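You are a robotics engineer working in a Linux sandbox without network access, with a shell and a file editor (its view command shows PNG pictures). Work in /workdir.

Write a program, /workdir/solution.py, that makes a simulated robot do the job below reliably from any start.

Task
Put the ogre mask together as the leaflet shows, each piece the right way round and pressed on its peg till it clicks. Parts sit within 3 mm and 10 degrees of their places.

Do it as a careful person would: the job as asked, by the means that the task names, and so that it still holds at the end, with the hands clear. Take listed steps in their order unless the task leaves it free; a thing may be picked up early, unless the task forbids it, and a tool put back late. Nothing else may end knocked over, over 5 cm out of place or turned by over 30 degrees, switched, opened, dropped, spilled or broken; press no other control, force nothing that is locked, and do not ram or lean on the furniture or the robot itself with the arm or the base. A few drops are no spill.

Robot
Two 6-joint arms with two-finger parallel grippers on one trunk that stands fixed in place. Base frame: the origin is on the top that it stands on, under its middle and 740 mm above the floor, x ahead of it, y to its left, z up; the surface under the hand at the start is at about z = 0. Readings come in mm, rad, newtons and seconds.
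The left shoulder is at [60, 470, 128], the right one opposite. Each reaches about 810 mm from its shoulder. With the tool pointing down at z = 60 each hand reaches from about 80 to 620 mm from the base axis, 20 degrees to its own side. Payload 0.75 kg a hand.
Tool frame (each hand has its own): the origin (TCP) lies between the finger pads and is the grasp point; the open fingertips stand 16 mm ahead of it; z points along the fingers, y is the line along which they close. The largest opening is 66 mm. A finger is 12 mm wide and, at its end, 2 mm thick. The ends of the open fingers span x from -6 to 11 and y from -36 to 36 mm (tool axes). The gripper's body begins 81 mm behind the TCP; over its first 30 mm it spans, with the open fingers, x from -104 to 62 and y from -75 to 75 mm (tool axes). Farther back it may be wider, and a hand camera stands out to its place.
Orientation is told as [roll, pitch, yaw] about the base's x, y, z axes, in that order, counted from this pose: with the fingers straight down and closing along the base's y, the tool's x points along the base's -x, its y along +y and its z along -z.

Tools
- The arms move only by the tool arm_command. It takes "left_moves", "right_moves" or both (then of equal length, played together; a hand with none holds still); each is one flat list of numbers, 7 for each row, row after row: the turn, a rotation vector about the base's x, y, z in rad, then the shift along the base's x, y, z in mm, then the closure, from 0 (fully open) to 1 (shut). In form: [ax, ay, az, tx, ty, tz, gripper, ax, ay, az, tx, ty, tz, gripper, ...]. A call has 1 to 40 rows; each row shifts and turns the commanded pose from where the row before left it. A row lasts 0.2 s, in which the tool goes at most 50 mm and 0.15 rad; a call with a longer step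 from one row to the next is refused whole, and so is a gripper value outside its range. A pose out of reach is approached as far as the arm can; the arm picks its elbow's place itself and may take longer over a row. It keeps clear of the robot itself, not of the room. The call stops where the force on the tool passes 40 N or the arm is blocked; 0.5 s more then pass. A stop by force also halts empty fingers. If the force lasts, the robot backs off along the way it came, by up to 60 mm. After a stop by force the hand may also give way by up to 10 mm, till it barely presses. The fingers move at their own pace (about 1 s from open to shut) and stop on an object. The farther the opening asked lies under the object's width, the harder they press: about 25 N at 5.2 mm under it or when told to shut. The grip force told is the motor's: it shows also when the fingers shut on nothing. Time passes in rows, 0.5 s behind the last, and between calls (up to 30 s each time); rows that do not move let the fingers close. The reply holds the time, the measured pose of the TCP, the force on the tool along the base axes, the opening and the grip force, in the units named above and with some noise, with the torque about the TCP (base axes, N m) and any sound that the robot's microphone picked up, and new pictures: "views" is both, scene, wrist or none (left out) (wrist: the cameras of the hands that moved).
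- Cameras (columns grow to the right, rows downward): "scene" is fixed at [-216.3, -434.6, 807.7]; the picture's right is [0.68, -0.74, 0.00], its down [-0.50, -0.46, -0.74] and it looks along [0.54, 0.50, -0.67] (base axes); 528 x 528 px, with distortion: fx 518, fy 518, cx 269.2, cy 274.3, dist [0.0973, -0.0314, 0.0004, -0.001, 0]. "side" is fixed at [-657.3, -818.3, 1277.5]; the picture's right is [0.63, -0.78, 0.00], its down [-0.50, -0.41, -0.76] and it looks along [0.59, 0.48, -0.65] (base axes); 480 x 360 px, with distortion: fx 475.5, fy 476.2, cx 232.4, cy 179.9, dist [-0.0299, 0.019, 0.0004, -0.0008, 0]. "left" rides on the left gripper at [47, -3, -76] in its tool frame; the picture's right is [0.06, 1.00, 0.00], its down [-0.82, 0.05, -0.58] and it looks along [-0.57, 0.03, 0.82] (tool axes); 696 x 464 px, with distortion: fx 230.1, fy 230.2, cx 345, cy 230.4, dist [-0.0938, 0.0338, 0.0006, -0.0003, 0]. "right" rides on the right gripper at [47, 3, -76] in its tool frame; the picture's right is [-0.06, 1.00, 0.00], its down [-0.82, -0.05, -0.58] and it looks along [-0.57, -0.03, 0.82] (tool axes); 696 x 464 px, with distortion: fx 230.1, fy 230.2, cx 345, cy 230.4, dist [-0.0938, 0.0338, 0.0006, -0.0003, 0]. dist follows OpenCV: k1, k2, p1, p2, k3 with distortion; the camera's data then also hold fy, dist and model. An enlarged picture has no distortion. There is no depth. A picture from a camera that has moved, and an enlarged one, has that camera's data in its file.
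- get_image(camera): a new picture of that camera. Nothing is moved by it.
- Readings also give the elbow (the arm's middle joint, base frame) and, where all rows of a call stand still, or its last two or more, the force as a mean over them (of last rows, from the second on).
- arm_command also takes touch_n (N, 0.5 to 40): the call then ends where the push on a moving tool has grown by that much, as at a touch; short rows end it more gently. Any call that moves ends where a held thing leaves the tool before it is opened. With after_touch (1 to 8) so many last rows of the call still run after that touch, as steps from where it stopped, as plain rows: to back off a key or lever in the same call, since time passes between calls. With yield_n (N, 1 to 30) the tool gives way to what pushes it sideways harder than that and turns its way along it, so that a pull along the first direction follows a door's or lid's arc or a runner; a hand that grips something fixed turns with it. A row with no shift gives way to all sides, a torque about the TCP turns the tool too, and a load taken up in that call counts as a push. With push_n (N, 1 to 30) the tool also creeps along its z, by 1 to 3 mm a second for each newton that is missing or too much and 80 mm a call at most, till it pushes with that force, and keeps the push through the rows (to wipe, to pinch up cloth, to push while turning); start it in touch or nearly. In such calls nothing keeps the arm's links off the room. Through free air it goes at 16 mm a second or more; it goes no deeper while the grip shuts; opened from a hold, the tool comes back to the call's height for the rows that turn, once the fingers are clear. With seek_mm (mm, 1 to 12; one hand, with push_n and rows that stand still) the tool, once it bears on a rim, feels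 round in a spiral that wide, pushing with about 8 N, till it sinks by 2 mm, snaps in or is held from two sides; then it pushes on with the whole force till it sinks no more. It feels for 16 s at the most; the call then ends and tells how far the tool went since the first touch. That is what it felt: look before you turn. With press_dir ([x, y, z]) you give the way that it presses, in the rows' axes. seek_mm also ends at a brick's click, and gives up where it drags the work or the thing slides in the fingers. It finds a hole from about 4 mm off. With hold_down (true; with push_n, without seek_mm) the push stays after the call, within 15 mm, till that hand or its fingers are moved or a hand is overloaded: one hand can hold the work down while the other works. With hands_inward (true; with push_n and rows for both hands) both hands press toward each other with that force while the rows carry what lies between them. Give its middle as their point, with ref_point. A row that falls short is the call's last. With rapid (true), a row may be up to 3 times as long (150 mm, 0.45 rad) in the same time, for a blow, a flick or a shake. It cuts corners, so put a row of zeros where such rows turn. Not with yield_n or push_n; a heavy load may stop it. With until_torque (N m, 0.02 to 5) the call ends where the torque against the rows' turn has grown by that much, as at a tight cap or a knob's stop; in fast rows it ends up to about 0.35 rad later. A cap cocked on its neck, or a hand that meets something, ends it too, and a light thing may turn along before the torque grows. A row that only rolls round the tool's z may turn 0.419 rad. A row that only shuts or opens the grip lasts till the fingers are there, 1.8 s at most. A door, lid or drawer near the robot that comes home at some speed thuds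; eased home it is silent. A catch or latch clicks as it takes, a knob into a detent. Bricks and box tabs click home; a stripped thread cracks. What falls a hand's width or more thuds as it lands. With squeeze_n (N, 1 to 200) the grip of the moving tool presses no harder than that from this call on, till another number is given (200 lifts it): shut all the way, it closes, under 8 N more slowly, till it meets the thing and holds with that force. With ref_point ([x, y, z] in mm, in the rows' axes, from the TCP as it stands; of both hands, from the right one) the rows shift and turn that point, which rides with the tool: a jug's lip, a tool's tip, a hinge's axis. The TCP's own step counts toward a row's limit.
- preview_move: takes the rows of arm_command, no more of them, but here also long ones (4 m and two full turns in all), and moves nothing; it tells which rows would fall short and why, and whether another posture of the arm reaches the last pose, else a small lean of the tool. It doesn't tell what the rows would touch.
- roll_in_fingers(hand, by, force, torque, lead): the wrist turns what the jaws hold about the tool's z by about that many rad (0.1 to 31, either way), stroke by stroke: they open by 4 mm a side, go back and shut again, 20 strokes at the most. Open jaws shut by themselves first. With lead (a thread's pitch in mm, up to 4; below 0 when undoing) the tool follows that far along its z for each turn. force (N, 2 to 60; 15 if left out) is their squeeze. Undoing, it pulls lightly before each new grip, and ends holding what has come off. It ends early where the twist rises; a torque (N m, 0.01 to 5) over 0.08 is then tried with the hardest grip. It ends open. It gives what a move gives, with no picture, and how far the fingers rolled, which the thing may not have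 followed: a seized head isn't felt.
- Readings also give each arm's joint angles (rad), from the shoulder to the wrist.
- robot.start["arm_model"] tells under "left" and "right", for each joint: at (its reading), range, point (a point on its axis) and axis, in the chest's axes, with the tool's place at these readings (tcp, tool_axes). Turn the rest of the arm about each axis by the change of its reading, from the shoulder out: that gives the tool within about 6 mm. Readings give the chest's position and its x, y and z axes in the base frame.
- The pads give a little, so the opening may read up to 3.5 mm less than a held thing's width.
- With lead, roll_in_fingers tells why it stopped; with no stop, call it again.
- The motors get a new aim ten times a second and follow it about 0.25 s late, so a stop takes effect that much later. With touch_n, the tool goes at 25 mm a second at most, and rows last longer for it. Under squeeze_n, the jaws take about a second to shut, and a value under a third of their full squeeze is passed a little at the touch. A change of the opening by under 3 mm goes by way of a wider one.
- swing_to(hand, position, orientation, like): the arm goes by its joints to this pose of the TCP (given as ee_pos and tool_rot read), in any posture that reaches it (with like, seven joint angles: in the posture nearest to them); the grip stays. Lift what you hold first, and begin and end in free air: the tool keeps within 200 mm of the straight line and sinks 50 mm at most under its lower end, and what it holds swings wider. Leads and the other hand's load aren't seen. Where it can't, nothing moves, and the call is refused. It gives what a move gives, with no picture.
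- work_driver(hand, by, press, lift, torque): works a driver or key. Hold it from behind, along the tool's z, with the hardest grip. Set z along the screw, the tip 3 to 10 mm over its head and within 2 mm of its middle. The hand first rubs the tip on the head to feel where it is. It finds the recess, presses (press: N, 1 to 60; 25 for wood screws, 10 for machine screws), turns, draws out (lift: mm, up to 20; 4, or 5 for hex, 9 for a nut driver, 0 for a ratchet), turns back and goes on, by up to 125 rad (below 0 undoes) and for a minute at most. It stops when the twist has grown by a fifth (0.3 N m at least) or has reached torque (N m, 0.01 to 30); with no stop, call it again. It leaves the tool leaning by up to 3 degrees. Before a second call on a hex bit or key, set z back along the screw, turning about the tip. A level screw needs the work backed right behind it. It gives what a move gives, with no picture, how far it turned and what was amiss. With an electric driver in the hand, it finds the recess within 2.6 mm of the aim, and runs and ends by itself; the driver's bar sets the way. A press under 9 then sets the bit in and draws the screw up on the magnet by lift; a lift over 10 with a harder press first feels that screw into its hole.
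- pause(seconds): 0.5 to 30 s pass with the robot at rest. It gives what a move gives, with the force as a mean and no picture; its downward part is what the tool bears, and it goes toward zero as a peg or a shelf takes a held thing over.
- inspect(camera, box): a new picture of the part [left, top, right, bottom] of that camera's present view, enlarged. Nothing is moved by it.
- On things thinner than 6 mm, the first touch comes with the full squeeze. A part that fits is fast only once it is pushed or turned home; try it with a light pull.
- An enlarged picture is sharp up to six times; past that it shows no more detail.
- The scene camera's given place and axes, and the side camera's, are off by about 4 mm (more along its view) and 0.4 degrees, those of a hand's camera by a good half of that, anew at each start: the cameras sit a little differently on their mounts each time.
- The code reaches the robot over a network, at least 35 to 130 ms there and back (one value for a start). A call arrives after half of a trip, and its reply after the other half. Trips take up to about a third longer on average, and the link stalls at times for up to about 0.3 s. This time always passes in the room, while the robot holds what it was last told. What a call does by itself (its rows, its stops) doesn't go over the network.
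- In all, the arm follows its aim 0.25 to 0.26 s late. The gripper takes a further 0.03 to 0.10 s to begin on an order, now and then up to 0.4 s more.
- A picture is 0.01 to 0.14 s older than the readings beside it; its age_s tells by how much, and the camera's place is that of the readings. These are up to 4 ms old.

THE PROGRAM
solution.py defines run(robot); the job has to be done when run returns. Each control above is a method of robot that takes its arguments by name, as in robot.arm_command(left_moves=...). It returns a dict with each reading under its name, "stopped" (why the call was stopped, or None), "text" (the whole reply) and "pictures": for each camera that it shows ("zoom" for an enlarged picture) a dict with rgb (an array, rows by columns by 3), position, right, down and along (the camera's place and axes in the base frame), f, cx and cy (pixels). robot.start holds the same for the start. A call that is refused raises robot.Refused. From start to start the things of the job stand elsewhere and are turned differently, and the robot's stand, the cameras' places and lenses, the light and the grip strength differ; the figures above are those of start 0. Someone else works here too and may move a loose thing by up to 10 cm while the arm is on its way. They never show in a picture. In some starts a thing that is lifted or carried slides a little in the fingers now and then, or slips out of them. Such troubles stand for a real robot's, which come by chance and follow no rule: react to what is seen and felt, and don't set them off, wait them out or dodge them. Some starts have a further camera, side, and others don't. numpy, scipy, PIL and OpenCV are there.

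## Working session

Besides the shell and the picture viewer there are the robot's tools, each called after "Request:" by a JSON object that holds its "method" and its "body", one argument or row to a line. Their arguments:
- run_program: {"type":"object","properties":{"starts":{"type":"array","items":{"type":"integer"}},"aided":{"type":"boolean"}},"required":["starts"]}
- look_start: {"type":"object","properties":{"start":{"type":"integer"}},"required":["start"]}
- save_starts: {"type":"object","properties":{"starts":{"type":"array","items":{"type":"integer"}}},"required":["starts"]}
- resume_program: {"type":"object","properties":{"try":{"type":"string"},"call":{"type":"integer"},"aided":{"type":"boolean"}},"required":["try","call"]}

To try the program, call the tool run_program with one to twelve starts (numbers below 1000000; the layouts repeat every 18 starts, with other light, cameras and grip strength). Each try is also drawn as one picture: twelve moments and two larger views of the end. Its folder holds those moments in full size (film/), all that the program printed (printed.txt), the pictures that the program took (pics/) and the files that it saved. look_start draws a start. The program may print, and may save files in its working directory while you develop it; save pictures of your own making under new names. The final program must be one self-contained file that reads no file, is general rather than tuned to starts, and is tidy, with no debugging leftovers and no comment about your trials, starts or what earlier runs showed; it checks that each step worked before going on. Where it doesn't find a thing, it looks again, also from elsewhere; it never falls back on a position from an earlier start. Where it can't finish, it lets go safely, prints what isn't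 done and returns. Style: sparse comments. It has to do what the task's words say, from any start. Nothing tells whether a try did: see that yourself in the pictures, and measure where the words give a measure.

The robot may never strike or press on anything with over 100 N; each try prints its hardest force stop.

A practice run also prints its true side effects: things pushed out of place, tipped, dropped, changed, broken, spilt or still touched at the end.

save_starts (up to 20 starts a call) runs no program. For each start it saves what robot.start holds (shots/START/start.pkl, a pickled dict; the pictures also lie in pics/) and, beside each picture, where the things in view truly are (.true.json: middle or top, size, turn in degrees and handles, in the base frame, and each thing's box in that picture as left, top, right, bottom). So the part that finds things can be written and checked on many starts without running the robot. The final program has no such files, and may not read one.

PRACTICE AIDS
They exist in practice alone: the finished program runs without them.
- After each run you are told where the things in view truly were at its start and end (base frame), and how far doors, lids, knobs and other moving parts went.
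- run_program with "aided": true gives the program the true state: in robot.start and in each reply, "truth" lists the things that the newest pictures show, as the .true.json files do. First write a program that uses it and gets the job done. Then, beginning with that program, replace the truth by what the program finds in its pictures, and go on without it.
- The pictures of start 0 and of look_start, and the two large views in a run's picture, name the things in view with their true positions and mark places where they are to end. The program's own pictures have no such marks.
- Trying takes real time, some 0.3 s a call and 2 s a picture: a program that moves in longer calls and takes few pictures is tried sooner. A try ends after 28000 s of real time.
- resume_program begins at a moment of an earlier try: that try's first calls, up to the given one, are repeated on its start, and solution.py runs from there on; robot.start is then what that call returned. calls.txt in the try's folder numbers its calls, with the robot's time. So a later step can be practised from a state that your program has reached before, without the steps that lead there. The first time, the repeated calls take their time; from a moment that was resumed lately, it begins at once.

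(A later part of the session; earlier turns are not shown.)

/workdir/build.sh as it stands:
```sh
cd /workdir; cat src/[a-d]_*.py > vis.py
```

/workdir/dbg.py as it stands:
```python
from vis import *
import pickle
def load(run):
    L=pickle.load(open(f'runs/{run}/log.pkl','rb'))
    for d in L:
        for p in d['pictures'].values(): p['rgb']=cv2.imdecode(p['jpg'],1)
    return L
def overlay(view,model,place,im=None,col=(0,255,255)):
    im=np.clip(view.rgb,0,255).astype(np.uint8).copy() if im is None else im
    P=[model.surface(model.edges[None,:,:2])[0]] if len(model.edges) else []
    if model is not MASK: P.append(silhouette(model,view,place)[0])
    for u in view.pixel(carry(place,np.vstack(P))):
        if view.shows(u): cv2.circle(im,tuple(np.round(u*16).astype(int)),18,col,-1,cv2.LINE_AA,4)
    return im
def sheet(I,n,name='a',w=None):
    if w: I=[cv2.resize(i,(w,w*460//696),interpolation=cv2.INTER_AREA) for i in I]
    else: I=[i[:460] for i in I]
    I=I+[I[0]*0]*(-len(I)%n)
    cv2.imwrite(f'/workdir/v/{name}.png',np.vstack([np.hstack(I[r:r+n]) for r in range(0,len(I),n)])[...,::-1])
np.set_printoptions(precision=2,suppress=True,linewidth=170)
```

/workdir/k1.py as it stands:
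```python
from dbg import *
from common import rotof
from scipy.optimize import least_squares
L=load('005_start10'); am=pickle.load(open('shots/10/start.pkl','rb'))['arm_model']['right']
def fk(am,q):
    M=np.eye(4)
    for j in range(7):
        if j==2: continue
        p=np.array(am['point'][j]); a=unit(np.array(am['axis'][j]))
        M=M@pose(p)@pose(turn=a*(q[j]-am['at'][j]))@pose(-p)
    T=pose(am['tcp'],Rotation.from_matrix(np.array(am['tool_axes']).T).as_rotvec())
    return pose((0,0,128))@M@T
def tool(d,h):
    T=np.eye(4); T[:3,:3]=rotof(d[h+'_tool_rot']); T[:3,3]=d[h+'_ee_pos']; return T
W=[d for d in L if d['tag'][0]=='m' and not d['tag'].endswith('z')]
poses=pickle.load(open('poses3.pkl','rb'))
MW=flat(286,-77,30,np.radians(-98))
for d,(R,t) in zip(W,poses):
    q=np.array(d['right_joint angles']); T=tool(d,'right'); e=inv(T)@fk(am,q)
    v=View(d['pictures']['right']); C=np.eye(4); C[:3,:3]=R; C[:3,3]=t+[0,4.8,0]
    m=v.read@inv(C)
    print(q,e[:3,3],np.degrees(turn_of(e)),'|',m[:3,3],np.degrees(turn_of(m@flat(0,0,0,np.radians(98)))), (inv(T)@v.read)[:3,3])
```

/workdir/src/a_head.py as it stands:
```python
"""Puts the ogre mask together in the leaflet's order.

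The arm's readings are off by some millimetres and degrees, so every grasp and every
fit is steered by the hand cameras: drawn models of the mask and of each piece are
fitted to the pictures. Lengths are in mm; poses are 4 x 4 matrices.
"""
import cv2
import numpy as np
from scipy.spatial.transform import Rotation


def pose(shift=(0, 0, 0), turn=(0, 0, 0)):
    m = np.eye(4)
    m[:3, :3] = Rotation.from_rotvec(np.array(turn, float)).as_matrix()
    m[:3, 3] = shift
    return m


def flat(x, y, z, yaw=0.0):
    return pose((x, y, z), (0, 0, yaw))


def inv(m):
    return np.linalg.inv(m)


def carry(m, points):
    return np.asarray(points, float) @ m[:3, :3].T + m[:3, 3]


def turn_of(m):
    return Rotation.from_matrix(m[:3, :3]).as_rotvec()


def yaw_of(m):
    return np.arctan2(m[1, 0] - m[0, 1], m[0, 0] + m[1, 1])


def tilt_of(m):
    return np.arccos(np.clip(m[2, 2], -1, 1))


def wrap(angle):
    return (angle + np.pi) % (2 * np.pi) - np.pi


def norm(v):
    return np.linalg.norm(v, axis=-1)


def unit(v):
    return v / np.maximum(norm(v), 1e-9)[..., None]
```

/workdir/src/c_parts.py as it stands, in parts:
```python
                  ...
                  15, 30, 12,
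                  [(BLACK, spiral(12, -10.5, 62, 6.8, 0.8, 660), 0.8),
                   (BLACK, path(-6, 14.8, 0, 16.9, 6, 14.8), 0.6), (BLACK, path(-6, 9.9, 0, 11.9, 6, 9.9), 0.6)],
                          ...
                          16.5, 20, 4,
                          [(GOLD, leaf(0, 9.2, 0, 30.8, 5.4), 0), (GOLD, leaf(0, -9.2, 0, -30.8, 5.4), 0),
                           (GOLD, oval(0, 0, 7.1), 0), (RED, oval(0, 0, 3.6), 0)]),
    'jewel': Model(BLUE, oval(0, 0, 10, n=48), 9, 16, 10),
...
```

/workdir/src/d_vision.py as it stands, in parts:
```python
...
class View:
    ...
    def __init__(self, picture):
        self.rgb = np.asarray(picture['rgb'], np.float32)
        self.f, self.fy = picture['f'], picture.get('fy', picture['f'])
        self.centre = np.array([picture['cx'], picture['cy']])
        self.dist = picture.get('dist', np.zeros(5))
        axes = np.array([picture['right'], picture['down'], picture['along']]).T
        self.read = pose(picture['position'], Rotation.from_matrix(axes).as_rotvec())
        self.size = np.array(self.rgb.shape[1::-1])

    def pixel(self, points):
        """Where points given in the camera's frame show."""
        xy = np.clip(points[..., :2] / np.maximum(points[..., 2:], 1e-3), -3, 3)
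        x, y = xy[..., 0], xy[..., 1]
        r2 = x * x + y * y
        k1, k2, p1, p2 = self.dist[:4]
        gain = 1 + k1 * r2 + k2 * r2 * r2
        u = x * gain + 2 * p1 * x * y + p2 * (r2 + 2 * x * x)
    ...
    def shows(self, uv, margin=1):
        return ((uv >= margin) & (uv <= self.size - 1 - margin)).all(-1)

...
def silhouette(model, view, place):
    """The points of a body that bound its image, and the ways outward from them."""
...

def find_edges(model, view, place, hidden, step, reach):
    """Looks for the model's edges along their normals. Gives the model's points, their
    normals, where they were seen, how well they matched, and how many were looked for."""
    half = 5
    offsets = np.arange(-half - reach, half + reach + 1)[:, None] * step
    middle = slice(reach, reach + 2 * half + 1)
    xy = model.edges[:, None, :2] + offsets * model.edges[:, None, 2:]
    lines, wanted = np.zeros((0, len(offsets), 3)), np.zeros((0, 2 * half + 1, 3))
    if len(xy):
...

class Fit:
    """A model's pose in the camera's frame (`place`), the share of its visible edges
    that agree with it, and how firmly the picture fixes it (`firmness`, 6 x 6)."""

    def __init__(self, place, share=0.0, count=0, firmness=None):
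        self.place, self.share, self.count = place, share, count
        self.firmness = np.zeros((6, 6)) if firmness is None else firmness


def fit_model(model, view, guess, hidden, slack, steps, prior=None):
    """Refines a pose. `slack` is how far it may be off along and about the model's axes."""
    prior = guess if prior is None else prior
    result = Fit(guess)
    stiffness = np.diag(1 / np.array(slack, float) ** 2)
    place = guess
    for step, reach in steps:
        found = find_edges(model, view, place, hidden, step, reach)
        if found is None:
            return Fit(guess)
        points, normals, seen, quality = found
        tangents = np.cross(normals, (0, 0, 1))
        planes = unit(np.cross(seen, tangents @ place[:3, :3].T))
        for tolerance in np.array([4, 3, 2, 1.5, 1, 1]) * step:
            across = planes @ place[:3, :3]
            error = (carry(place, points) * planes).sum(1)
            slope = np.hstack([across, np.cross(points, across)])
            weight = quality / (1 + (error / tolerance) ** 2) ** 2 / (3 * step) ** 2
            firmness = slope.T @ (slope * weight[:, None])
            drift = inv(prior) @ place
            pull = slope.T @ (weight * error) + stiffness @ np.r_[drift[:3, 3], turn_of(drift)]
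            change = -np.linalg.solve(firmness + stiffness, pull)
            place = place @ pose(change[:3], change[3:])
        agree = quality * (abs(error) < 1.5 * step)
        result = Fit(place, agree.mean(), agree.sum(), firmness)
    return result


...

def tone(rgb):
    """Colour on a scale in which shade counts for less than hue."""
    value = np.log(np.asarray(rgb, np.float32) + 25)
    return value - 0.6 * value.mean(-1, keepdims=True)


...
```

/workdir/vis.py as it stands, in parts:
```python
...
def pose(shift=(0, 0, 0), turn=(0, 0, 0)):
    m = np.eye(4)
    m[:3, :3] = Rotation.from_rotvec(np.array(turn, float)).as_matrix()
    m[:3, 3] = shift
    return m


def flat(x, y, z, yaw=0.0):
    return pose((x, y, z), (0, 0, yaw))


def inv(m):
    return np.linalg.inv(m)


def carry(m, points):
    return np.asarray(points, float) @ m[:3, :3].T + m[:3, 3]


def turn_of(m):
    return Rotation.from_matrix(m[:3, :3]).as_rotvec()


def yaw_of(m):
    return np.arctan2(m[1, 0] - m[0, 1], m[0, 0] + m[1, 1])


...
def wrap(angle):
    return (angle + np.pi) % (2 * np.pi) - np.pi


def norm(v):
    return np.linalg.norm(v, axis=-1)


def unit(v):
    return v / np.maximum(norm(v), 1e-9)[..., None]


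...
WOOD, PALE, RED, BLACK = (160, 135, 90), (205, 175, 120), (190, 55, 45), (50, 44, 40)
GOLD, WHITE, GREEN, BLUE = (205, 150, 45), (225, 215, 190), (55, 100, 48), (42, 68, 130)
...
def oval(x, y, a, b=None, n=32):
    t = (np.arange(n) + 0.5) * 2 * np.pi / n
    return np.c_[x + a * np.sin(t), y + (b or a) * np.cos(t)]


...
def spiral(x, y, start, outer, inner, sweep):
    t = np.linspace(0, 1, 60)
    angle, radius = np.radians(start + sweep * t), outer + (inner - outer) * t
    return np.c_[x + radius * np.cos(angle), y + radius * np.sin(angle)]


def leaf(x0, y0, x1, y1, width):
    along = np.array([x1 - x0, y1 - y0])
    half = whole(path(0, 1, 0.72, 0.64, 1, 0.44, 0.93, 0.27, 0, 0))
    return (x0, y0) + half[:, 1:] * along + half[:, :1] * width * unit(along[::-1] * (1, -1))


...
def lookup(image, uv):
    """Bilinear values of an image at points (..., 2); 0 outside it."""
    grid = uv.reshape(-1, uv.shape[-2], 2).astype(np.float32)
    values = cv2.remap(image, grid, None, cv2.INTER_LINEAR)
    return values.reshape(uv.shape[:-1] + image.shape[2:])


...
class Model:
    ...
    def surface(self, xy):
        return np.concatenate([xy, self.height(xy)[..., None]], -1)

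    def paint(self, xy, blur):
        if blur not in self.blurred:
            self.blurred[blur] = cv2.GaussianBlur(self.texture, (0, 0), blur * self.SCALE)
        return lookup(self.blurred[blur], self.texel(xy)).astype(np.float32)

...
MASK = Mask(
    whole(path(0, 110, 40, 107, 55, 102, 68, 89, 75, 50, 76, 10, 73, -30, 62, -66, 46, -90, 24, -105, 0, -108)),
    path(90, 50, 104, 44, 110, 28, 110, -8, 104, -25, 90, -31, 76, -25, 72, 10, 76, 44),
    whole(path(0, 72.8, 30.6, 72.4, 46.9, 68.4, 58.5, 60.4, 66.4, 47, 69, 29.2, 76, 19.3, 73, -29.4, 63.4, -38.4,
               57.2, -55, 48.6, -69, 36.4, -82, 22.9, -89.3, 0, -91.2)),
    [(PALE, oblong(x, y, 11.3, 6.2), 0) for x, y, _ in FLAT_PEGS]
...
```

View /workdir/v/a.png

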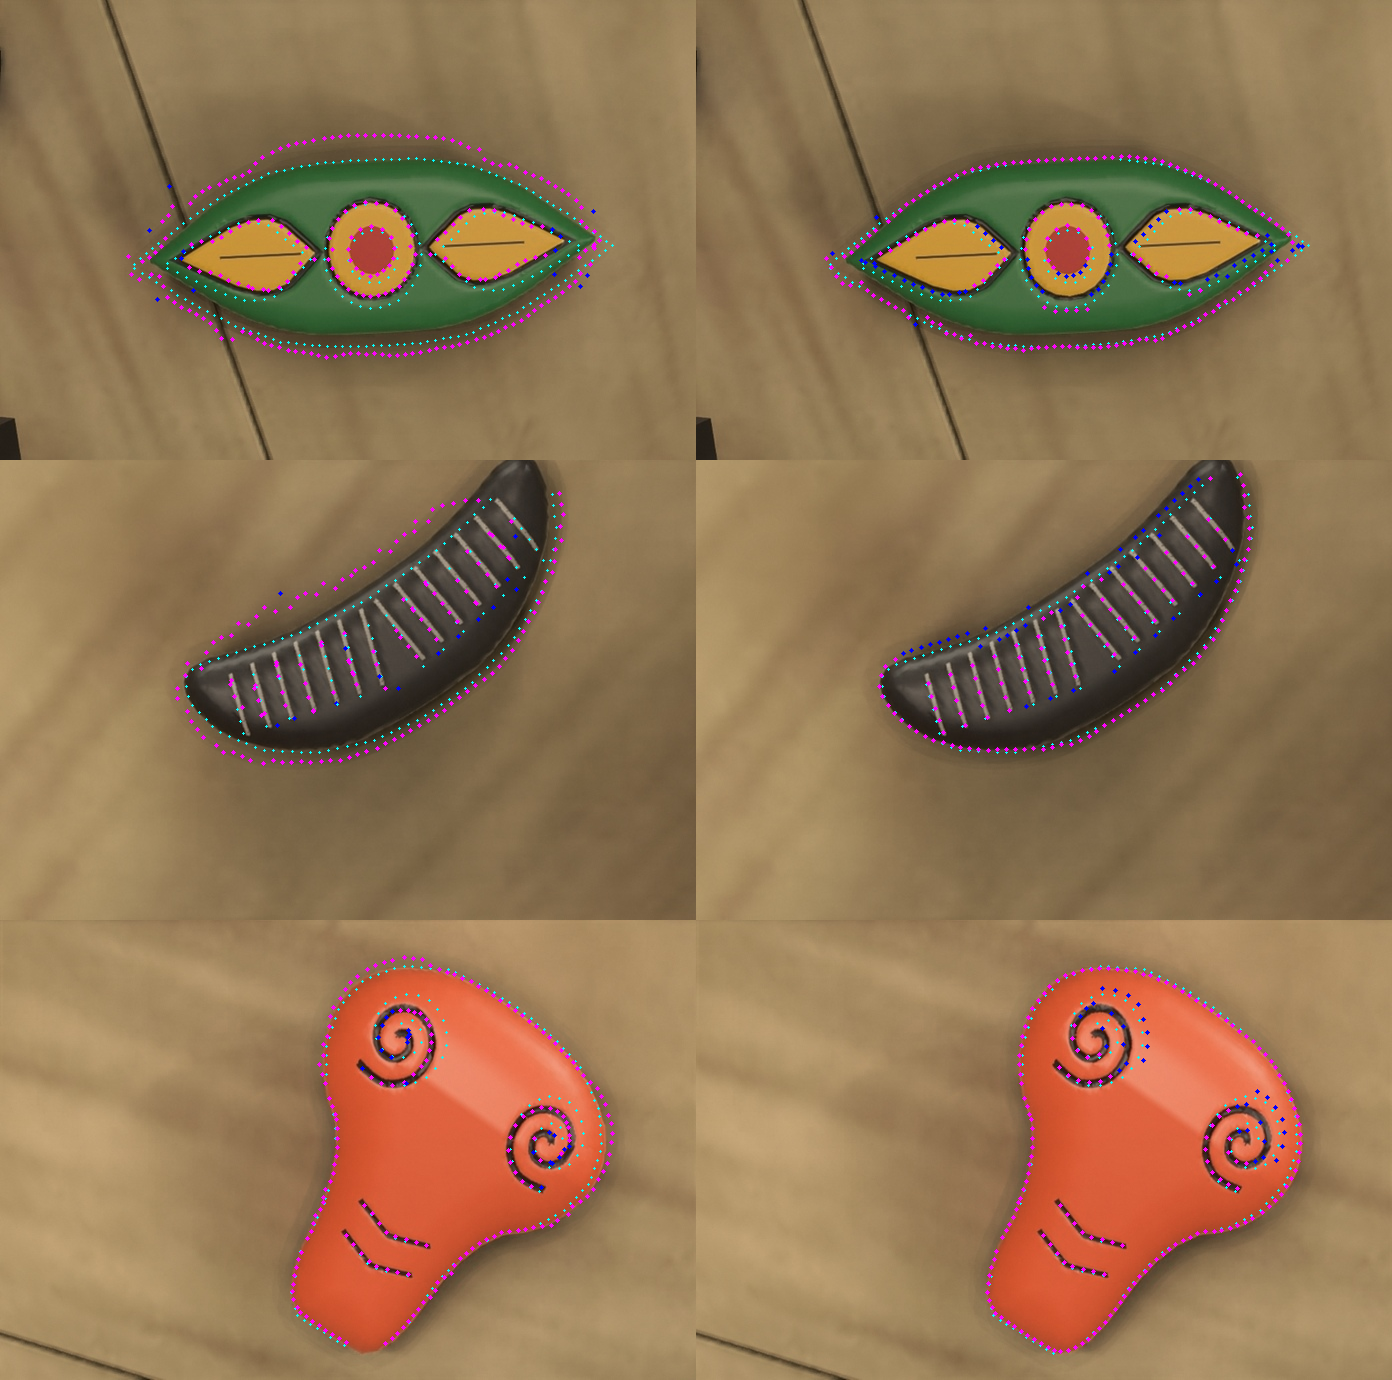

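```bash
cd /workdir && python3 - <<'EOF'
s=open('src/d_vision.py').read()
a=s.index('def find_edges'); b=s.index('class Fit:')
new='''def scan(view, place, lines, hidden, step):
    """The picture's colours along lines of the model, and which lines are in full view."""
    seen = carry(place, lines)
    uv = view.pixel(seen)
    core = uv[:, lines.shape[1] // 2 - 4:lines.shape[1] // 2 + 5]
    clear = view.shows(core).all(1) & (lookup(hidden, core).max(1) == 0)
    blur = 0.6 * step * view.f / max(np.median(seen[..., 2]), 20)
    return lookup(view.blurred(blur), np.clip(uv, 0, view.size - 1)), clear


def peak(score, curve, quality):
    """Where along each line the score is best, refined on `curve`, and the quality there."""
    reach = score.shape[1] // 2
    best = (score * (1 - 0.3 * np.linspace(-1, 1, 2 * reach + 1) ** 2)).argmax(1)
    rows, inner = np.arange(len(score)), np.clip(best, 1, 2 * reach - 1)
    a, b, c = (curve[rows, inner + i] for i in (-1, 0, 1))
    shift = inner - reach + np.clip(0.5 * (a - c) / np.minimum(a - 2 * b + c, -1e-6), -1, 1)
    return shift, np.where(best == inner, np.clip(quality[rows, best], 0, 1), 0)


def find_marks(model, view, place, hidden, step, reach):
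    """Looks for the painted edges along their normals. Gives the model's points, their
    normals, how far along these they were seen, and how well they matched."""
    offsets = np.arange(-5 - reach, 6 + reach)[:, None] * step
    xy = model.edges[:, None, :2] + offsets[reach:-reach] * model.edges[:, None, 2:]
    wanted = model.paint(xy, 0.8 * step)
    wanted -= wanted.mean(1, keepdims=True)
    contrast = norm(wanted.reshape(len(wanted), -1))
    core = model.surface(xy)
    normals = (core[:, 7] - core[:, 3]) / (4 * step)
    normals[:, 2] = np.clip(normals[:, 2], -1, 1)
    values, clear = scan(view, place, core[:, 5, None] + offsets * normals[:, None], hidden, step)
    windows = np.lib.stride_tricks.sliding_window_view(values, 11, 1)
    windows = windows - windows.mean(-1, keepdims=True)
    product = np.einsum('nscw,nwc->ns', windows, wanted) / (contrast[:, None] + 1)
    match = product / np.sqrt((windows ** 2).sum((-1, -2)) + 150)
    shift, quality = peak(product * abs(match), product, (match - 0.45) / 0.3)
    return np.c_[core[:, 5], normals, shift * step, quality][clear & (contrast > 25)]


def find_outline(model, view, place, hidden, step, reach):
    """The same for the silhouette, which is where the body's hue ends."""
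    points, outward = silhouette(model, view, place)
    offsets = np.arange(-3 - reach, 4 + reach)[:, None] * step
    values, clear = scan(view, place, points[:, None] + offsets * outward[:, None], hidden, step)
    hue = tone(values, 0.85)
    own = tone(model.colour, 0.85)
    inner = hue[clear, :reach + 2].reshape(-1, 3)
    inner = inner[norm(inner - own) < 0.3]
    if len(inner) > 10:
        own = np.median(inner, 0)
    windows = np.lib.stride_tricks.sliding_window_view(norm(hue - own), 7, 1)
    inside, outside = windows[..., :3] @ (0.25, 0.35, 0.4), windows[..., 4:] @ (0.4, 0.35, 0.25)
    clean = (outside - inside) / (outside + inside + 0.06)
    shift, quality = peak((outside - inside) * abs(clean), outside - inside, (clean - 0.1) / 0.2)
    return np.c_[points, outward, shift * step, quality][clear]


def find_edges(model, view, place, hidden, step, reach):
    ways = [find_marks] * bool(model.marks) + [find_outline] * (model is not MASK)
    found = np.vstack([way(model, view, place, hidden, step, reach) for way in ways])
    points, normals = found[:, :3], found[:, 3:6]
    return points, normals, carry(place, points + found[:, 6:7] * normals), found[:, 7]


'''
s=s[:a]+new+s[b:]
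s=s.replace('''        found = find_edges(model, view, place, hidden, step, reach)
        if found is None:
            return Fit(guess)
        points, normals, seen, quality = found
''','''        points, normals, seen, quality = find_edges(model, view, place, hidden, step, reach)
        if len(points) < 8:
            return Fit(guess)
''')
s=s.replace('''def tone(rgb):
    """Colour on a scale in which shade counts for less than hue."""
    value = np.log(np.asarray(rgb, np.float32) + 25)
    return value - 0.6 * value.mean(-1, keepdims=True)''','''def tone(rgb, discount=0.6):
    """Colour on a scale in which shade counts for less than hue."""
    value = np.log(np.asarray(rgb, np.float32) + 50 * (1.1 - discount))
    return value - discount * value.mean(-1, keepdims=True)''')
s=s.replace('''        self.size = np.array(self.rgb.shape[1::-1])
''','''        self.size = np.array(self.rgb.shape[1::-1])
        self.blurs = {}

    def blurred(self, pixels):
        level = round(3 * np.log2(max(pixels, 0.4)))
        if level not in self.blurs:
            self.blurs[level] = cv2.GaussianBlur(self.rgb, (0, 0), 2 ** (level / 3))
        return self.blurs[level]
''')
open('src/d_vision.py','w').write(s)
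s=open('src/c_parts.py').read()
s=s.replace('''[(GOLD, leaf(0, 9.2, 0, 30.8, 5.4), 0), (GOLD, leaf(0, -9.2, 0, -30.8, 5.4), 0),
                           (GOLD, oval(0, 0, 7.1), 0), (RED, oval(0, 0, 3.6), 0)]''','''[(GOLD, leaf(0, 9.2, 0, 30.8, 5.4), 0), (GOLD, leaf(0, -9.2, 0, -30.8, 5.4), 0),
                           (GOLD, oval(0, 0, 7.1), 0), (RED, oval(0, 0, 3.6), 0)]''')
s=s.replace('spiral(12, -10.5, 62, 6.8, 0.8, 660)','spiral(12, -9.6, 62, 6.6, 0.4, 660)')
open('src/c_parts.py','w').write(s)
EOF
bash build.sh; python3 t5.py
```

```text
nose 0 0.85 [ 2.6  10.95  1.59] [-1.31 -1.24  1.28] 0.78 125 0.18
nose 1 0.72 [-1.19 14.7  -4.78] [1.09 1.36 5.18] 0.56 85 0.05
nose 2 0.84 [ 7.38  9.71 -3.38] [1.3  1.54 1.63] 0.46 88 0.04
nose 3 0.8 [ 3.61 14.04  4.02] [-0.63  1.    3.25] 0.71 127 0.04
nose 4 0.82 [1.95 9.77 0.7 ] [-0.87 -1.04  0.35] 0.69 138 0.04
mouth 0 0.65 [ 4.01 11.2  -3.09] [ 0.11 -0.3   1.04] 0.83 305 0.09
mouth 1 0.42 [ 3.1   9.91 -9.91] [ 1.91  1.18 -0.04] 0.82 325 0.05
mouth 2 0.78 [ 9.93  8.9  -2.58] [ 2.43 -1.23  1.76] 0.9 385 0.05
mouth 3 0.55 [-1.56 10.88 -5.52] [0.23 0.84 1.07] 0.78 337 0.05
mouth 4 0.7 [ 3.    9.67 -5.77] [-1.04 -0.92  0.62] 0.82 354 0.05
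mous 0 0.59 [-1.65  7.53  0.54] [0.91 0.2  0.93] 0.67 306 0.13
mous 1 0.7 [-6.02  8.49 -4.24] [ 1.25 -1.05  2.88] 0.43 199 0.05
mous 2 0.71 [-4.25  6.67 -5.74] [3.86 0.81 3.79] 0.71 326 0.04
mous 3 0.77 [-5.49  2.75 -1.22] [0.85 0.79 0.38] 0.77 323 0.04
mous 4 0.51 [-2.18  4.02  0.34] [ 0.97 -0.53  0.76] 0.73 305 0.05
eye 0 0.67 [-0.22  9.22 -1.48] [1.19 0.69 0.07] 1.0 131 0.05
eye 1 0.33 [ 0.73  7.06 -7.69] [-0.24  0.13 -8.04] 0.62 78 0.04
eye 2 0.55 [ 9.59 10.24 -5.62] [0.42 1.41 1.95] 0.88 115 0.04
eye 3 0.37 [-5.8   4.67 -6.96] [ 2.33  0.25 -7.92] 0.86 113 0.04
eye 4 0.69 [-0.95  6.75 -3.43] [0.99 1.06 5.98] 1.0 131 0.04
brow 0 0.82 [-0.32  8.41 -0.21] [ 0.31 -0.08 -0.37] 0.84 145 0.06
brow 1 0.75 [-1.17  9.37 -6.73] [ 1.98 -0.21  1.3 ] 0.81 134 0.04
brow 2 0.87 [ 3.28  8.8  -0.69] [ 0.43 -0.31 -0.12] 0.88 154 0.04
brow 3 0.85 [-2.8   9.02 -1.76] [1.57 0.1  0.09] 0.85 139 0.04
brow 4 0.81 [-0.85  7.19 -2.37] [ 0.56  0.13 -0.47] 0.83 145 0.05
ear 0 0.75 [-2.87  4.85 -0.62] [0.17 0.08 0.74] 0.92 198 0.09
ear 1 0.78 [-2.1   3.82 -6.42] [0.71 1.38 0.55] 0.94 212 0.04
ear 2 0.85 [ 2.69  9.06 -1.58] [ 0.69 -0.13  1.1 ] 0.96 232 0.04
ear 3 0.83 [-5.7   0.57 -2.52] [0.7  1.1  0.43] 0.89 216 0.04
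ear 4 0.77 [-2.46  2.81 -2.28] [0.14 0.55 0.54] 0.9 218 0.04
jewel 0 0.94 [-2.95  4.38 -1.4 ] [-0.01  0.   -3.98] 1.0 52 0.04
jewel 1 0.69 [ 0.49  2.14 -9.38] [0.62 0.87 7.94] 0.9 47 0.04
jewel 2 0.85 [ 4.12  9.61 -5.44] [-0.15  0.15  2.07] 1.0 52 0.03
jewel 3 0.81 [-6.53 -1.19 -6.62] [0.13 0.05 5.74] 1.0 52 0.04
jewel 4 0.93 [-2.61  2.99 -2.67] [-0.03 -0.02 -8.  ] 1.0 52 0.04
diadem 0 0.64 [-2.33  4.68 -0.66] [-0.59  0.18  1.15] 0.83 379 0.13
diadem 1 0.66 [-1.36  3.51 -7.89] [0.63 1.39 0.52] 0.72 327 0.04
diadem 2 0.75 [ 2.62  8.5  -3.48] [1.96 0.38 1.63] 0.92 389 0.05
diadem 3 0.71 [-5.39  2.6  -3.79] [-0.41  0.41  0.98] 0.72 326 0.05
diadem 4 0.59 [-1.96  3.58 -1.94] [-1.39  0.9   0.95] 0.81 344 0.05
```

View /workdir/v/a.png

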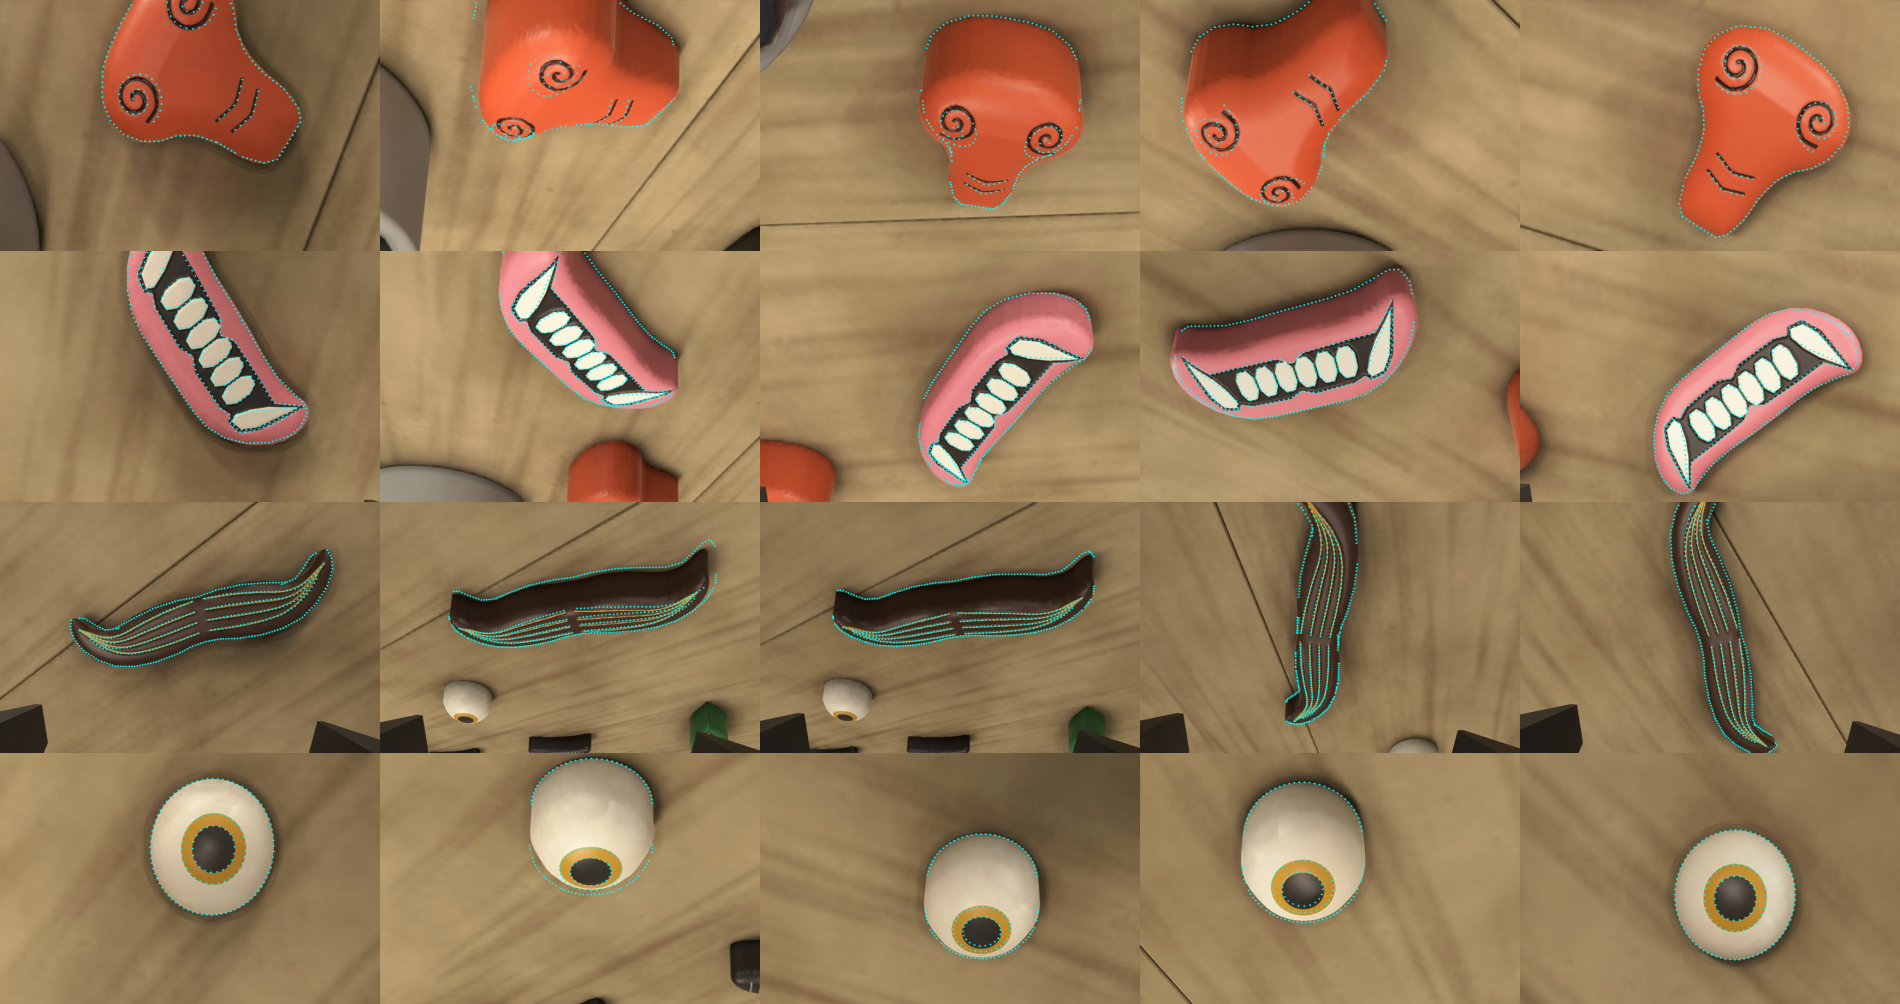

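```bash
cd /workdir && cat >> k1.py <<'EOF'
np.set_printoptions(precision=3)
print()
for d in L:
    if d['tag']=='st':
        q=np.array(d['right_joint angles']); T=tool(d,'right'); e=fk(am,q)[:3,3]-T[:3,3]; print(q,T[:3,3],e)
print({k:v for k,v in W[0]['pictures']['right'].items() if k!='jpg' and k!='rgb'})
EOF
python3 k1.py | tail -46
```

```text
[ 1.21 -0.29  0.    2.21 -0.23  0.84  0.36] [ 0.05  0.12 -0.04] [-0.02  0.07  0.03] | [282.73 -79.86  28.51] [-0.06  0.49  0.7 ] [ 47.42   2.07 -76.15]

[0.948 0.272 0.    1.531 0.159 1.414 0.658] [ 277.4 -114.5  134.8] [-0.431  0.197  0.363]
[0.948 0.276 0.    1.529 0.159 1.414 0.658] [ 277.6 -113.9  134.2] [-0.305  0.051 -0.146]
[0.944 0.278 0.    1.524 0.159 1.417 0.658] [ 279.  -113.9  134.9] [ 0.143 -0.209 -0.246]
[0.942 0.279 0.    1.518 0.159 1.419 0.658] [ 280.1 -114.   135.5] [0.451 0.426 0.434]
[0.942 0.279 0.    1.518 0.159 1.421 0.656] [ 280.2 -113.9  135.5] [0.109 0.01  0.464]
[0.941 0.283 0.    1.517 0.159 1.421 0.654] [ 281.4 -113.8  135. ] [-0.562 -0.073 -0.429]
[0.939 0.284 0.    1.511 0.159 1.424 0.654] [ 282.6 -113.8  135.8] [-0.474  0.296  0.064]
[0.939 0.284 0.    1.51  0.159 1.424 0.654] [ 282.6 -113.7  135.9] [-0.318  0.408  0.242]
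[0.939 0.284 0.    1.51  0.159 1.424 0.654] [ 282.7 -113.7  135.9] [-0.418  0.408  0.242]
[0.939 0.284 0.    1.51  0.159 1.424 0.654] [ 282.2 -113.4  135.8] [0.082 0.108 0.342]
[0.941 0.284 0.    1.511 0.159 1.424 0.656] [ 281.4 -112.9  135.6] [ 0.013 -0.161  0.264]
[0.941 0.284 0.    1.511 0.159 1.424 0.656] [ 281.3 -113.   135.5] [ 0.113 -0.061  0.364]
[0.944 0.284 0.    1.515 0.159 1.424 0.66 ] [ 279.7 -112.9  134.5] [ 0.022 -0.354  0.256]
[0.946 0.284 0.    1.518 0.159 1.421 0.66 ] [ 278.6 -113.   133.6] [0.303 0.016 0.276]
[0.948 0.284 0.    1.525 0.159 1.417 0.661] [ 277.4 -114.   131.4] [0.181 0.574 0.478]
[0.951 0.284 0.    1.527 0.159 1.417 0.665] [ 276.2 -113.5  131.6] [-0.001  0.289 -0.272]
[0.953 0.284 0.    1.525 0.159 1.417 0.667] [ 275.8 -112.7  131.6] [-0.004  0.357  0.278]
[0.953 0.284 0.    1.525 0.159 1.417 0.668] [ 275.6 -112.6  131.8] [0.196 0.257 0.078]
[0.953 0.284 0.    1.518 0.159 1.419 0.668] [ 276.3 -111.   133.8] [ 0.338 -0.142  0.044]
[0.953 0.284 0.    1.515 0.162 1.422 0.668] [ 276.1 -111.   134.7] [0.176 0.384 0.115]
[0.955 0.284 0.    1.511 0.162 1.422 0.67 ] [ 276.3 -109.9  135.3] [-0.133  0.578  0.625]
[0.955 0.284 0.    1.511 0.162 1.422 0.67 ] [ 276.3 -109.7  135.3] [-0.133  0.378  0.625]
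[0.955 0.284 0.    1.511 0.162 1.422 0.67 ] [ 276.3 -109.7  135.4] [-0.133  0.378  0.525]
[0.955 0.284 0.    1.511 0.162 1.422 0.67 ] [ 276.3 -109.7  135.3] [-0.133  0.378  0.625]
[0.955 0.284 0.    1.513 0.162 1.422 0.67 ] [ 275.9 -110.1  134.6] [-0.038  0.347  0.769]
[0.953 0.284 0.    1.517 0.162 1.422 0.667] [ 276.4 -111.   134.2] [-0.431 -0.047  0.061]
[0.949 0.284 0.    1.522 0.162 1.421 0.663] [ 276.5 -112.6  132.6] [ 0.249 -0.235  0.265]
[0.949 0.284 0.    1.525 0.162 1.421 0.663] [ 275.8 -113.4  131.8] [ 0.483 -0.085  0.24 ]
[0.949 0.284 0.    1.527 0.162 1.421 0.663] [ 275.7 -113.9  131.4] [ 0.271 -0.02   0.092]
[0.949 0.284 0.    1.529 0.162 1.421 0.663] [ 275.8 -114.1  130.9] [-0.141 -0.256  0.044]
[0.948 0.284 0.    1.529 0.162 1.421 0.663] [ 275.9 -114.3  131. ] [ 0.114 -0.272 -0.056]
[0.948 0.283 0.    1.529 0.162 1.421 0.663] [ 275.9 -114.4  131. ] [ 0.112 -0.174  0.359]
[0.948 0.283 0.    1.529 0.162 1.424 0.663] [ 275.5 -114.7  131.6] [ 0.153 -0.35  -0.185]
[0.948 0.283 0.    1.529 0.162 1.428 0.663] [ 275.  -115.4  131.8] [ 0.174 -0.285 -0.306]
[0.948 0.283 0.    1.527 0.162 1.433 0.663] [ 274.6 -115.9  132.1] [ 0.289 -0.144  0.039]
[0.948 0.283 0.    1.527 0.162 1.433 0.663] [ 274.9 -116.2  132.5] [-0.011  0.156 -0.361]
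[0.948 0.283 0.    1.527 0.162 1.433 0.663] [ 274.9 -116.2  132.7] [-0.011  0.156 -0.561]
[0.948 0.281 0.    1.527 0.162 1.429 0.663] [ 275.4 -115.7  132.8] [-0.039  0.284  0.086]
[0.948 0.281 0.    1.527 0.162 1.428 0.663] [ 275.6 -115.4  132.8] [-0.119  0.143  0.067]
[0.948 0.281 0.    1.527 0.162 1.424 0.663] [ 276.1 -114.9  132.8] [-0.14   0.277 -0.008]
[0.948 0.281 0.    1.529 0.162 1.421 0.663] [ 276.2 -114.7  132.5] [-0.192  0.12  -0.312]
[0.948 0.281 0.    1.531 0.162 1.419 0.663] [ 276.  -114.8  131.8] [-0.065  0.102 -0.197]
[0.948 0.281 0.    1.532 0.162 1.415 0.663] [ 276.3 -114.4  131.5] [-0.041  0.118 -0.243]
{'position': array([258.7, -72.3, 322.6]), 'right': array([ 0.071,  0.997, -0.014]), 'down': array([ 0.904, -0.058,  0.424]), 'along': array([ 0.422, -0.043, -0.905]), 'f': 230.1, 'cx': 345.0, 'cy': 230.4, 'fy': 230.2, 'dist': array([-0.094,  0.034,  0.001, -0.   ,  0.   ]), 'model': 'radial', 'age_s': 0.05}
```

```bash
cd /workdir
python3 - <<'EOF'
s=open('/workdir/src/a_head.py').read()
s=s.replace("m[:3, :3] = Rotation.from_rotvec(np.array(turn, float)).as_matrix()","m[:3, :3] = cv2.Rodrigues(np.array(turn, float))[0]")
s=s.replace('''def yaw_of(m):''','''def gap(a, b):
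    """The shift and turn, about the fixed axes, that lead from one pose to another."""
    return np.r_[b[:3, 3] - a[:3, 3], turn_of(b @ inv(a))]


def yaw_of(m):''')
open('/workdir/src/a_head.py','w').write(s)
EOF
cat > src/e_arm.py <<'EOF'


# ---------------------------------------------------------------- arms

GRIP = pose((2.4, 0, 16), (0, np.pi, 0))
JOINTS = [0, 1, 3, 4, 5, 6]
PLAY = np.array([0.003, 0.005, 0.005, 0.012, 0.012, 0.012])


class Chain:
    """An arm's kinematics. Poses are those of the grip: its origin lies between the
    fingertips, its z points up the fingers and they close along its y."""

    def __init__(self, start, side):
        model = start['arm_model'][side]
        chest = pose(start['chest position'])
        self.home = np.array(model['at'])[JOINTS]
        self.limits = np.array(model['range'])[JOINTS]
        self.points = carry(chest, model['point'])[JOINTS]
        self.axes = unit(np.array(model['axis'])[JOINTS])
        axes = Rotation.from_matrix(np.transpose(model['tool_axes']))
        self.rest = chest @ pose(model['tcp'], axes.as_rotvec()) @ GRIP

    def links(self, q):
        """The grip's pose, and a point on each joint's axis with its direction."""
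        m, points, axes = np.eye(4), [], []
        for point, axis, angle in zip(self.points, self.axes, q - self.home):
            points.append(carry(m, point))
            axes.append(m[:3, :3] @ axis)
            step = pose(turn=axis * angle)
            step[:3, 3] = point - step[:3, :3] @ point
            m = m @ step
        return m @ self.rest, np.array(points), np.array(axes)

    def place(self, q):
        return self.links(q)[0]

    def refine(self, q, target, rounds=20):
        """The joint angles near q that give the pose, and whether they do."""
        scale = np.array([1, 1, 1, 200, 200, 200.0])
        for _ in range(rounds):
            place, points, axes = self.links(q)
            error = gap(place, target) * scale
            if norm(error) < 0.01:
                break
            slope = np.hstack([np.cross(axes, place[:3, 3] - points), axes]) * scale
            step = np.linalg.solve(slope @ slope.T + 20 * np.eye(6), slope @ error)
            q = q + step / max(1, abs(step).max() / 0.5)
        return q, norm(error) < 0.3

    def solve(self, target):
        """The joint angles for a pose, elbow up; None if it is out of comfortable reach."""
        wrist = carry(target, (0, 0, 216))
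        if norm(wrist - self.points[1]) > 597:
            return None
        q = np.array([self.home[0], 0.1, 1.3, 0, 1.7, 0])
        bearing = lambda point: np.arctan2(*(point - self.points[0])[1::-1])
        q[0] += self.axes[0, 2] * wrap(bearing(wrist) - bearing(self.points[4]))
        place, _, axes = self.links(q)
        q[5] = wrap(yaw_of(target) - yaw_of(place)) * np.sign(axes[5, 2])
        q, found = self.refine(q, target)
        q[5] = wrap(q[5])
        inside = (q > self.limits[:, 0] + 0.08).all() and (q < self.limits[:, 1] - 0.08).all()
        return q if found and inside else None

    def loads(self, q):
        """Roughly what gravity asks of each joint, in N m."""
        place, points, axes = self.links(q)
        masses = [(1, 8, (points[1] + points[2]) / 2), (2, 7, (points[2] + points[4]) / 2),
                  (5, 9, carry(place, (-8, 0, 125)))]
        torque = np.zeros(6)
        for last, weight, centre in masses:
            torque[:last + 1] -= weight * np.cross(axes, centre - points)[:last + 1, 2] / 1000
        return torque


def read_grip(reply, side):
    turn = Rotation.from_euler('xyz', reply[side + '_tool_rot']) * Rotation.from_rotvec((0, np.pi, 0))
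    return pose(reply[side + '_ee_pos'], turn.as_rotvec()) @ GRIP


class Drive(Chain):
    """Moves an arm by its readings. Friction leaves each joint trailing its command;
    `lead` follows that, so that a joint which turns round is first led across its play."""

    def __init__(self, robot, side):
        super().__init__(robot.start, side)
        self.robot, self.side = robot, side
        self.lead, self.play = np.zeros(6), PLAY.copy()
        self.closure = 0.0
        self.note(robot.start)

    def note(self, reply):
        self.reply = reply
        self.q = self.refine(np.array(reply[self.side + '_joint angles'])[JOINTS], read_grip(reply, self.side), 3)[0]
        self.width = reply[self.side + '_grip_width']

    def send(self, rows, **options):
        moves = [float(v) for row in rows for v in (*row[3:], *row[:3], self.closure)]
        self.note(self.robot.arm_command(**{self.side + '_moves': moves}, **options))
        return not self.reply['stopped']

    def rows(self, a, b, pace):
        """Rows from one set of angles to another: a straight line, eased at both ends."""
        first, last = self.place(a), self.place(b)
        spin = wrap(yaw_of(last) - yaw_of(first))
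        by_joints = (b - a) @ (self.links((a + b) / 2)[2][:, 2])
        spin += 2 * np.pi * round((by_joints - spin) / (2 * np.pi))
        lean = turn_of(inv(flat(0, 0, 0, spin) @ first) @ last)
        shift = last[:3, 3] - first[:3, 3]
        count = int(np.ceil(1.5 * max(norm(shift) / pace, (abs(spin) + norm(lean)) / 0.14, 0.1)))
        t = np.linspace(0, 1, count + 1)
        poses = []
        for s in t * t * (3 - 2 * t):
            m = flat(0, 0, 0, s * spin) @ first @ pose(turn=s * lean)
            m[:3, 3] = first[:3, 3] + s * shift
            poses.append(m @ inv(GRIP))
        return [gap(p, n) for p, n in zip(poses, poses[1:])]

    def drive(self, goal, pace=40, **options):
        """One move to the given angles; False if it was stopped."""
        before, lead = self.q, self.lead
        end = self.place(goal)
        last = goal - before
        if abs(last).max() > 0.2:
            way = gap(end, self.place(before))
            last = goal - self.refine(goal, pose(0.05 * way[:3]) @ end, 3)[0]
            last[5] = (goal - before)[5]
        wanted = np.where(abs(goal - before) > 0.08 * PLAY, np.sign(last) * self.play, lead)
        rows = self.rows(before + lead, goal + wanted, pace) + [np.zeros(6)]
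        free = all(self.send(rows[i:i + 40], **(options if i + 40 >= len(rows) else {}))
                   for i in range(0, len(rows), 40))
        moved = self.q - before
        self.lead = np.where(abs(moved) > 0.25 * PLAY, np.sign(last) * self.play, wanted + goal - self.q)
        self.lead = np.clip(self.lead, -self.play, self.play) if free else np.zeros(6)
        return free
EOF
cat > dev.py <<'EOF'


import pickle, time
class Logged:
    def __init__(s, robot):
        s.r = robot; s.start = robot.start; s.Refused = robot.Refused; s.log = []; s.tag = ''; s.keep('start', {}, robot.start)
    def keep(s, name, kw, r):
        d = {k: v for k, v in r.items() if k != 'pictures'}
        d['pictures'] = {c: {**{a: b for a, b in p.items() if a != 'rgb'}, 'jpg': cv2.imencode('.jpg', p['rgb'], [1, 95, cv2.IMWRITE_JPEG_SAMPLING_FACTOR, cv2.IMWRITE_JPEG_SAMPLING_FACTOR_444])[1]} for c, p in r.get('pictures', {}).items()}
        d['tag'] = s.tag; d['call'] = name; d['kw'] = kw; s.log.append(d); return r
    def __getattr__(s, name):
        return lambda **kw: s.keep(name, kw, getattr(s.r, name)(**kw))
    def save(s): pickle.dump(s.log, open('log.pkl', 'wb'))
np.set_printoptions(precision=2, suppress=True, linewidth=200)
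NM = {'carved nose': 'nose', 'round eye': 'eye', 'gilt diadem': 'diadem', 'fanged mouth': 'mouth', 'brow jewel': 'jewel', 'ogre mask': 'mask'}
EOF
cat > mk.sh <<'EOF'
cd /workdir; cat src/[a-y]_*.py > vis.py; cat src/[a-y]_*.py dev.py $1 > solution.py
EOF
echo 'cd /workdir; cat src/[a-y]_*.py > vis.py' > build.sh
cat > e3.py <<'EOF'
def run(robot):
    robot = Logged(robot); rng = np.random.default_rng(1)
    for side, P in (('right', (280, -80, 150)), ('left', (300, 200, 150))):
        a = Drive(robot, side)
        q = a.solve(flat(*P, 0)); a.drive(q); print(side, q, (a.q - q) * 1000)
        for k in range(4):
            b = a.q; d = np.ones(6) * 0.04 * (-1) ** k * np.array([1, .7, -1, 1.5, 1.5, 1.5]); a.send(a.rows(b, b + d, 8) + [np.zeros(6)]); print('lost', (d - (a.q - b)) * 1000 * np.sign(d))
        for k in range(5):
            T = flat(*(P + rng.normal(0, 4, 3)), rng.normal(0, .05)); q = a.solve(T)
            for i in range(5):
                a.drive(q, 10); e = gap(a.place(a.q), T); print(k, i, e[:3], np.degrees(e[3:]), (a.q - q) * 1000)
                if norm(e[:3]) < .4 and norm(e[3:]) < .005: break
        a.drive(a.solve(flat(300, 300 * np.sign(P[1]), 250, 0)))
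    robot.save()
EOF
bash mk.sh e3.py; python3 -c "
from vis import *
import pickle,time
d=pickle.load(open('shots/0/start.pkl','rb'))
for s in ('left','right'):
    c=Chain(d,s); print(gap(c.place(c.home),read_grip(d,s)).round(3))
    for P in [(280,-80,150,0),(300,200,150,0),(300,200,20,2),(100,300,20,-2),(96,55,10,1)]:
        t=time.time(); q=c.solve(flat(*P)); print(s,P,q if q is None else (q.round(2),c.loads(q).round(2)),round(time.time()-t,4))
"
```

```text
[ 0.007  0.411  0.099  0.001 -0.    -0.   ]
left (280, -80, 150, 0) None 0.0001
left (300, 200, 150, 0) (array([0.84, 0.03, 1.74, 0.  , 1.37, 0.84]), array([ 0.  ,  4.98,  3.61, -0.07, -0.06, -0.  ])) 0.004
left (300, 200, 20, 2) (array([0.84, 0.19, 2.01, 0.  , 0.95, 2.84]), array([ 0.  ,  5.44,  3.13, -0.02,  0.09, -0.  ])) 0.0043
left (100, 300, 20, -2) (array([ 1.35, -0.37,  2.64, -0.  ,  0.87, -0.65]), array([ 0.  ,  1.73,  2.79,  0.04, -0.07, -0.  ])) 0.0048
left (96, 55, 10, 1) (array([1.48, 0.36, 1.78, 0.  , 1.  , 2.48]), array([ 0.  ,  6.47,  3.23, -0.05,  0.07, -0.  ])) 0.0043
[-0.107  0.203  0.101  0.     0.    -0.   ]
right (280, -80, 150, 0) (array([1.05, 0.32, 1.35, 0.  , 1.48, 1.05]), array([ 0.  ,  6.7 ,  3.69, -0.08, -0.05, -0.  ])) 0.0037
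right (300, 200, 150, 0) None 0.0001
right (300, 200, 20, 2) None 0.0001
right (100, 300, 20, -2) None 0.0001
right (96, 55, 10, 1) (array([1.5 , 0.72, 1.15, 0.  , 1.27, 0.5 ]), array([ 0.  ,  8.34,  3.5 , -0.04, -0.08, -0.  ])) 0.0041
```

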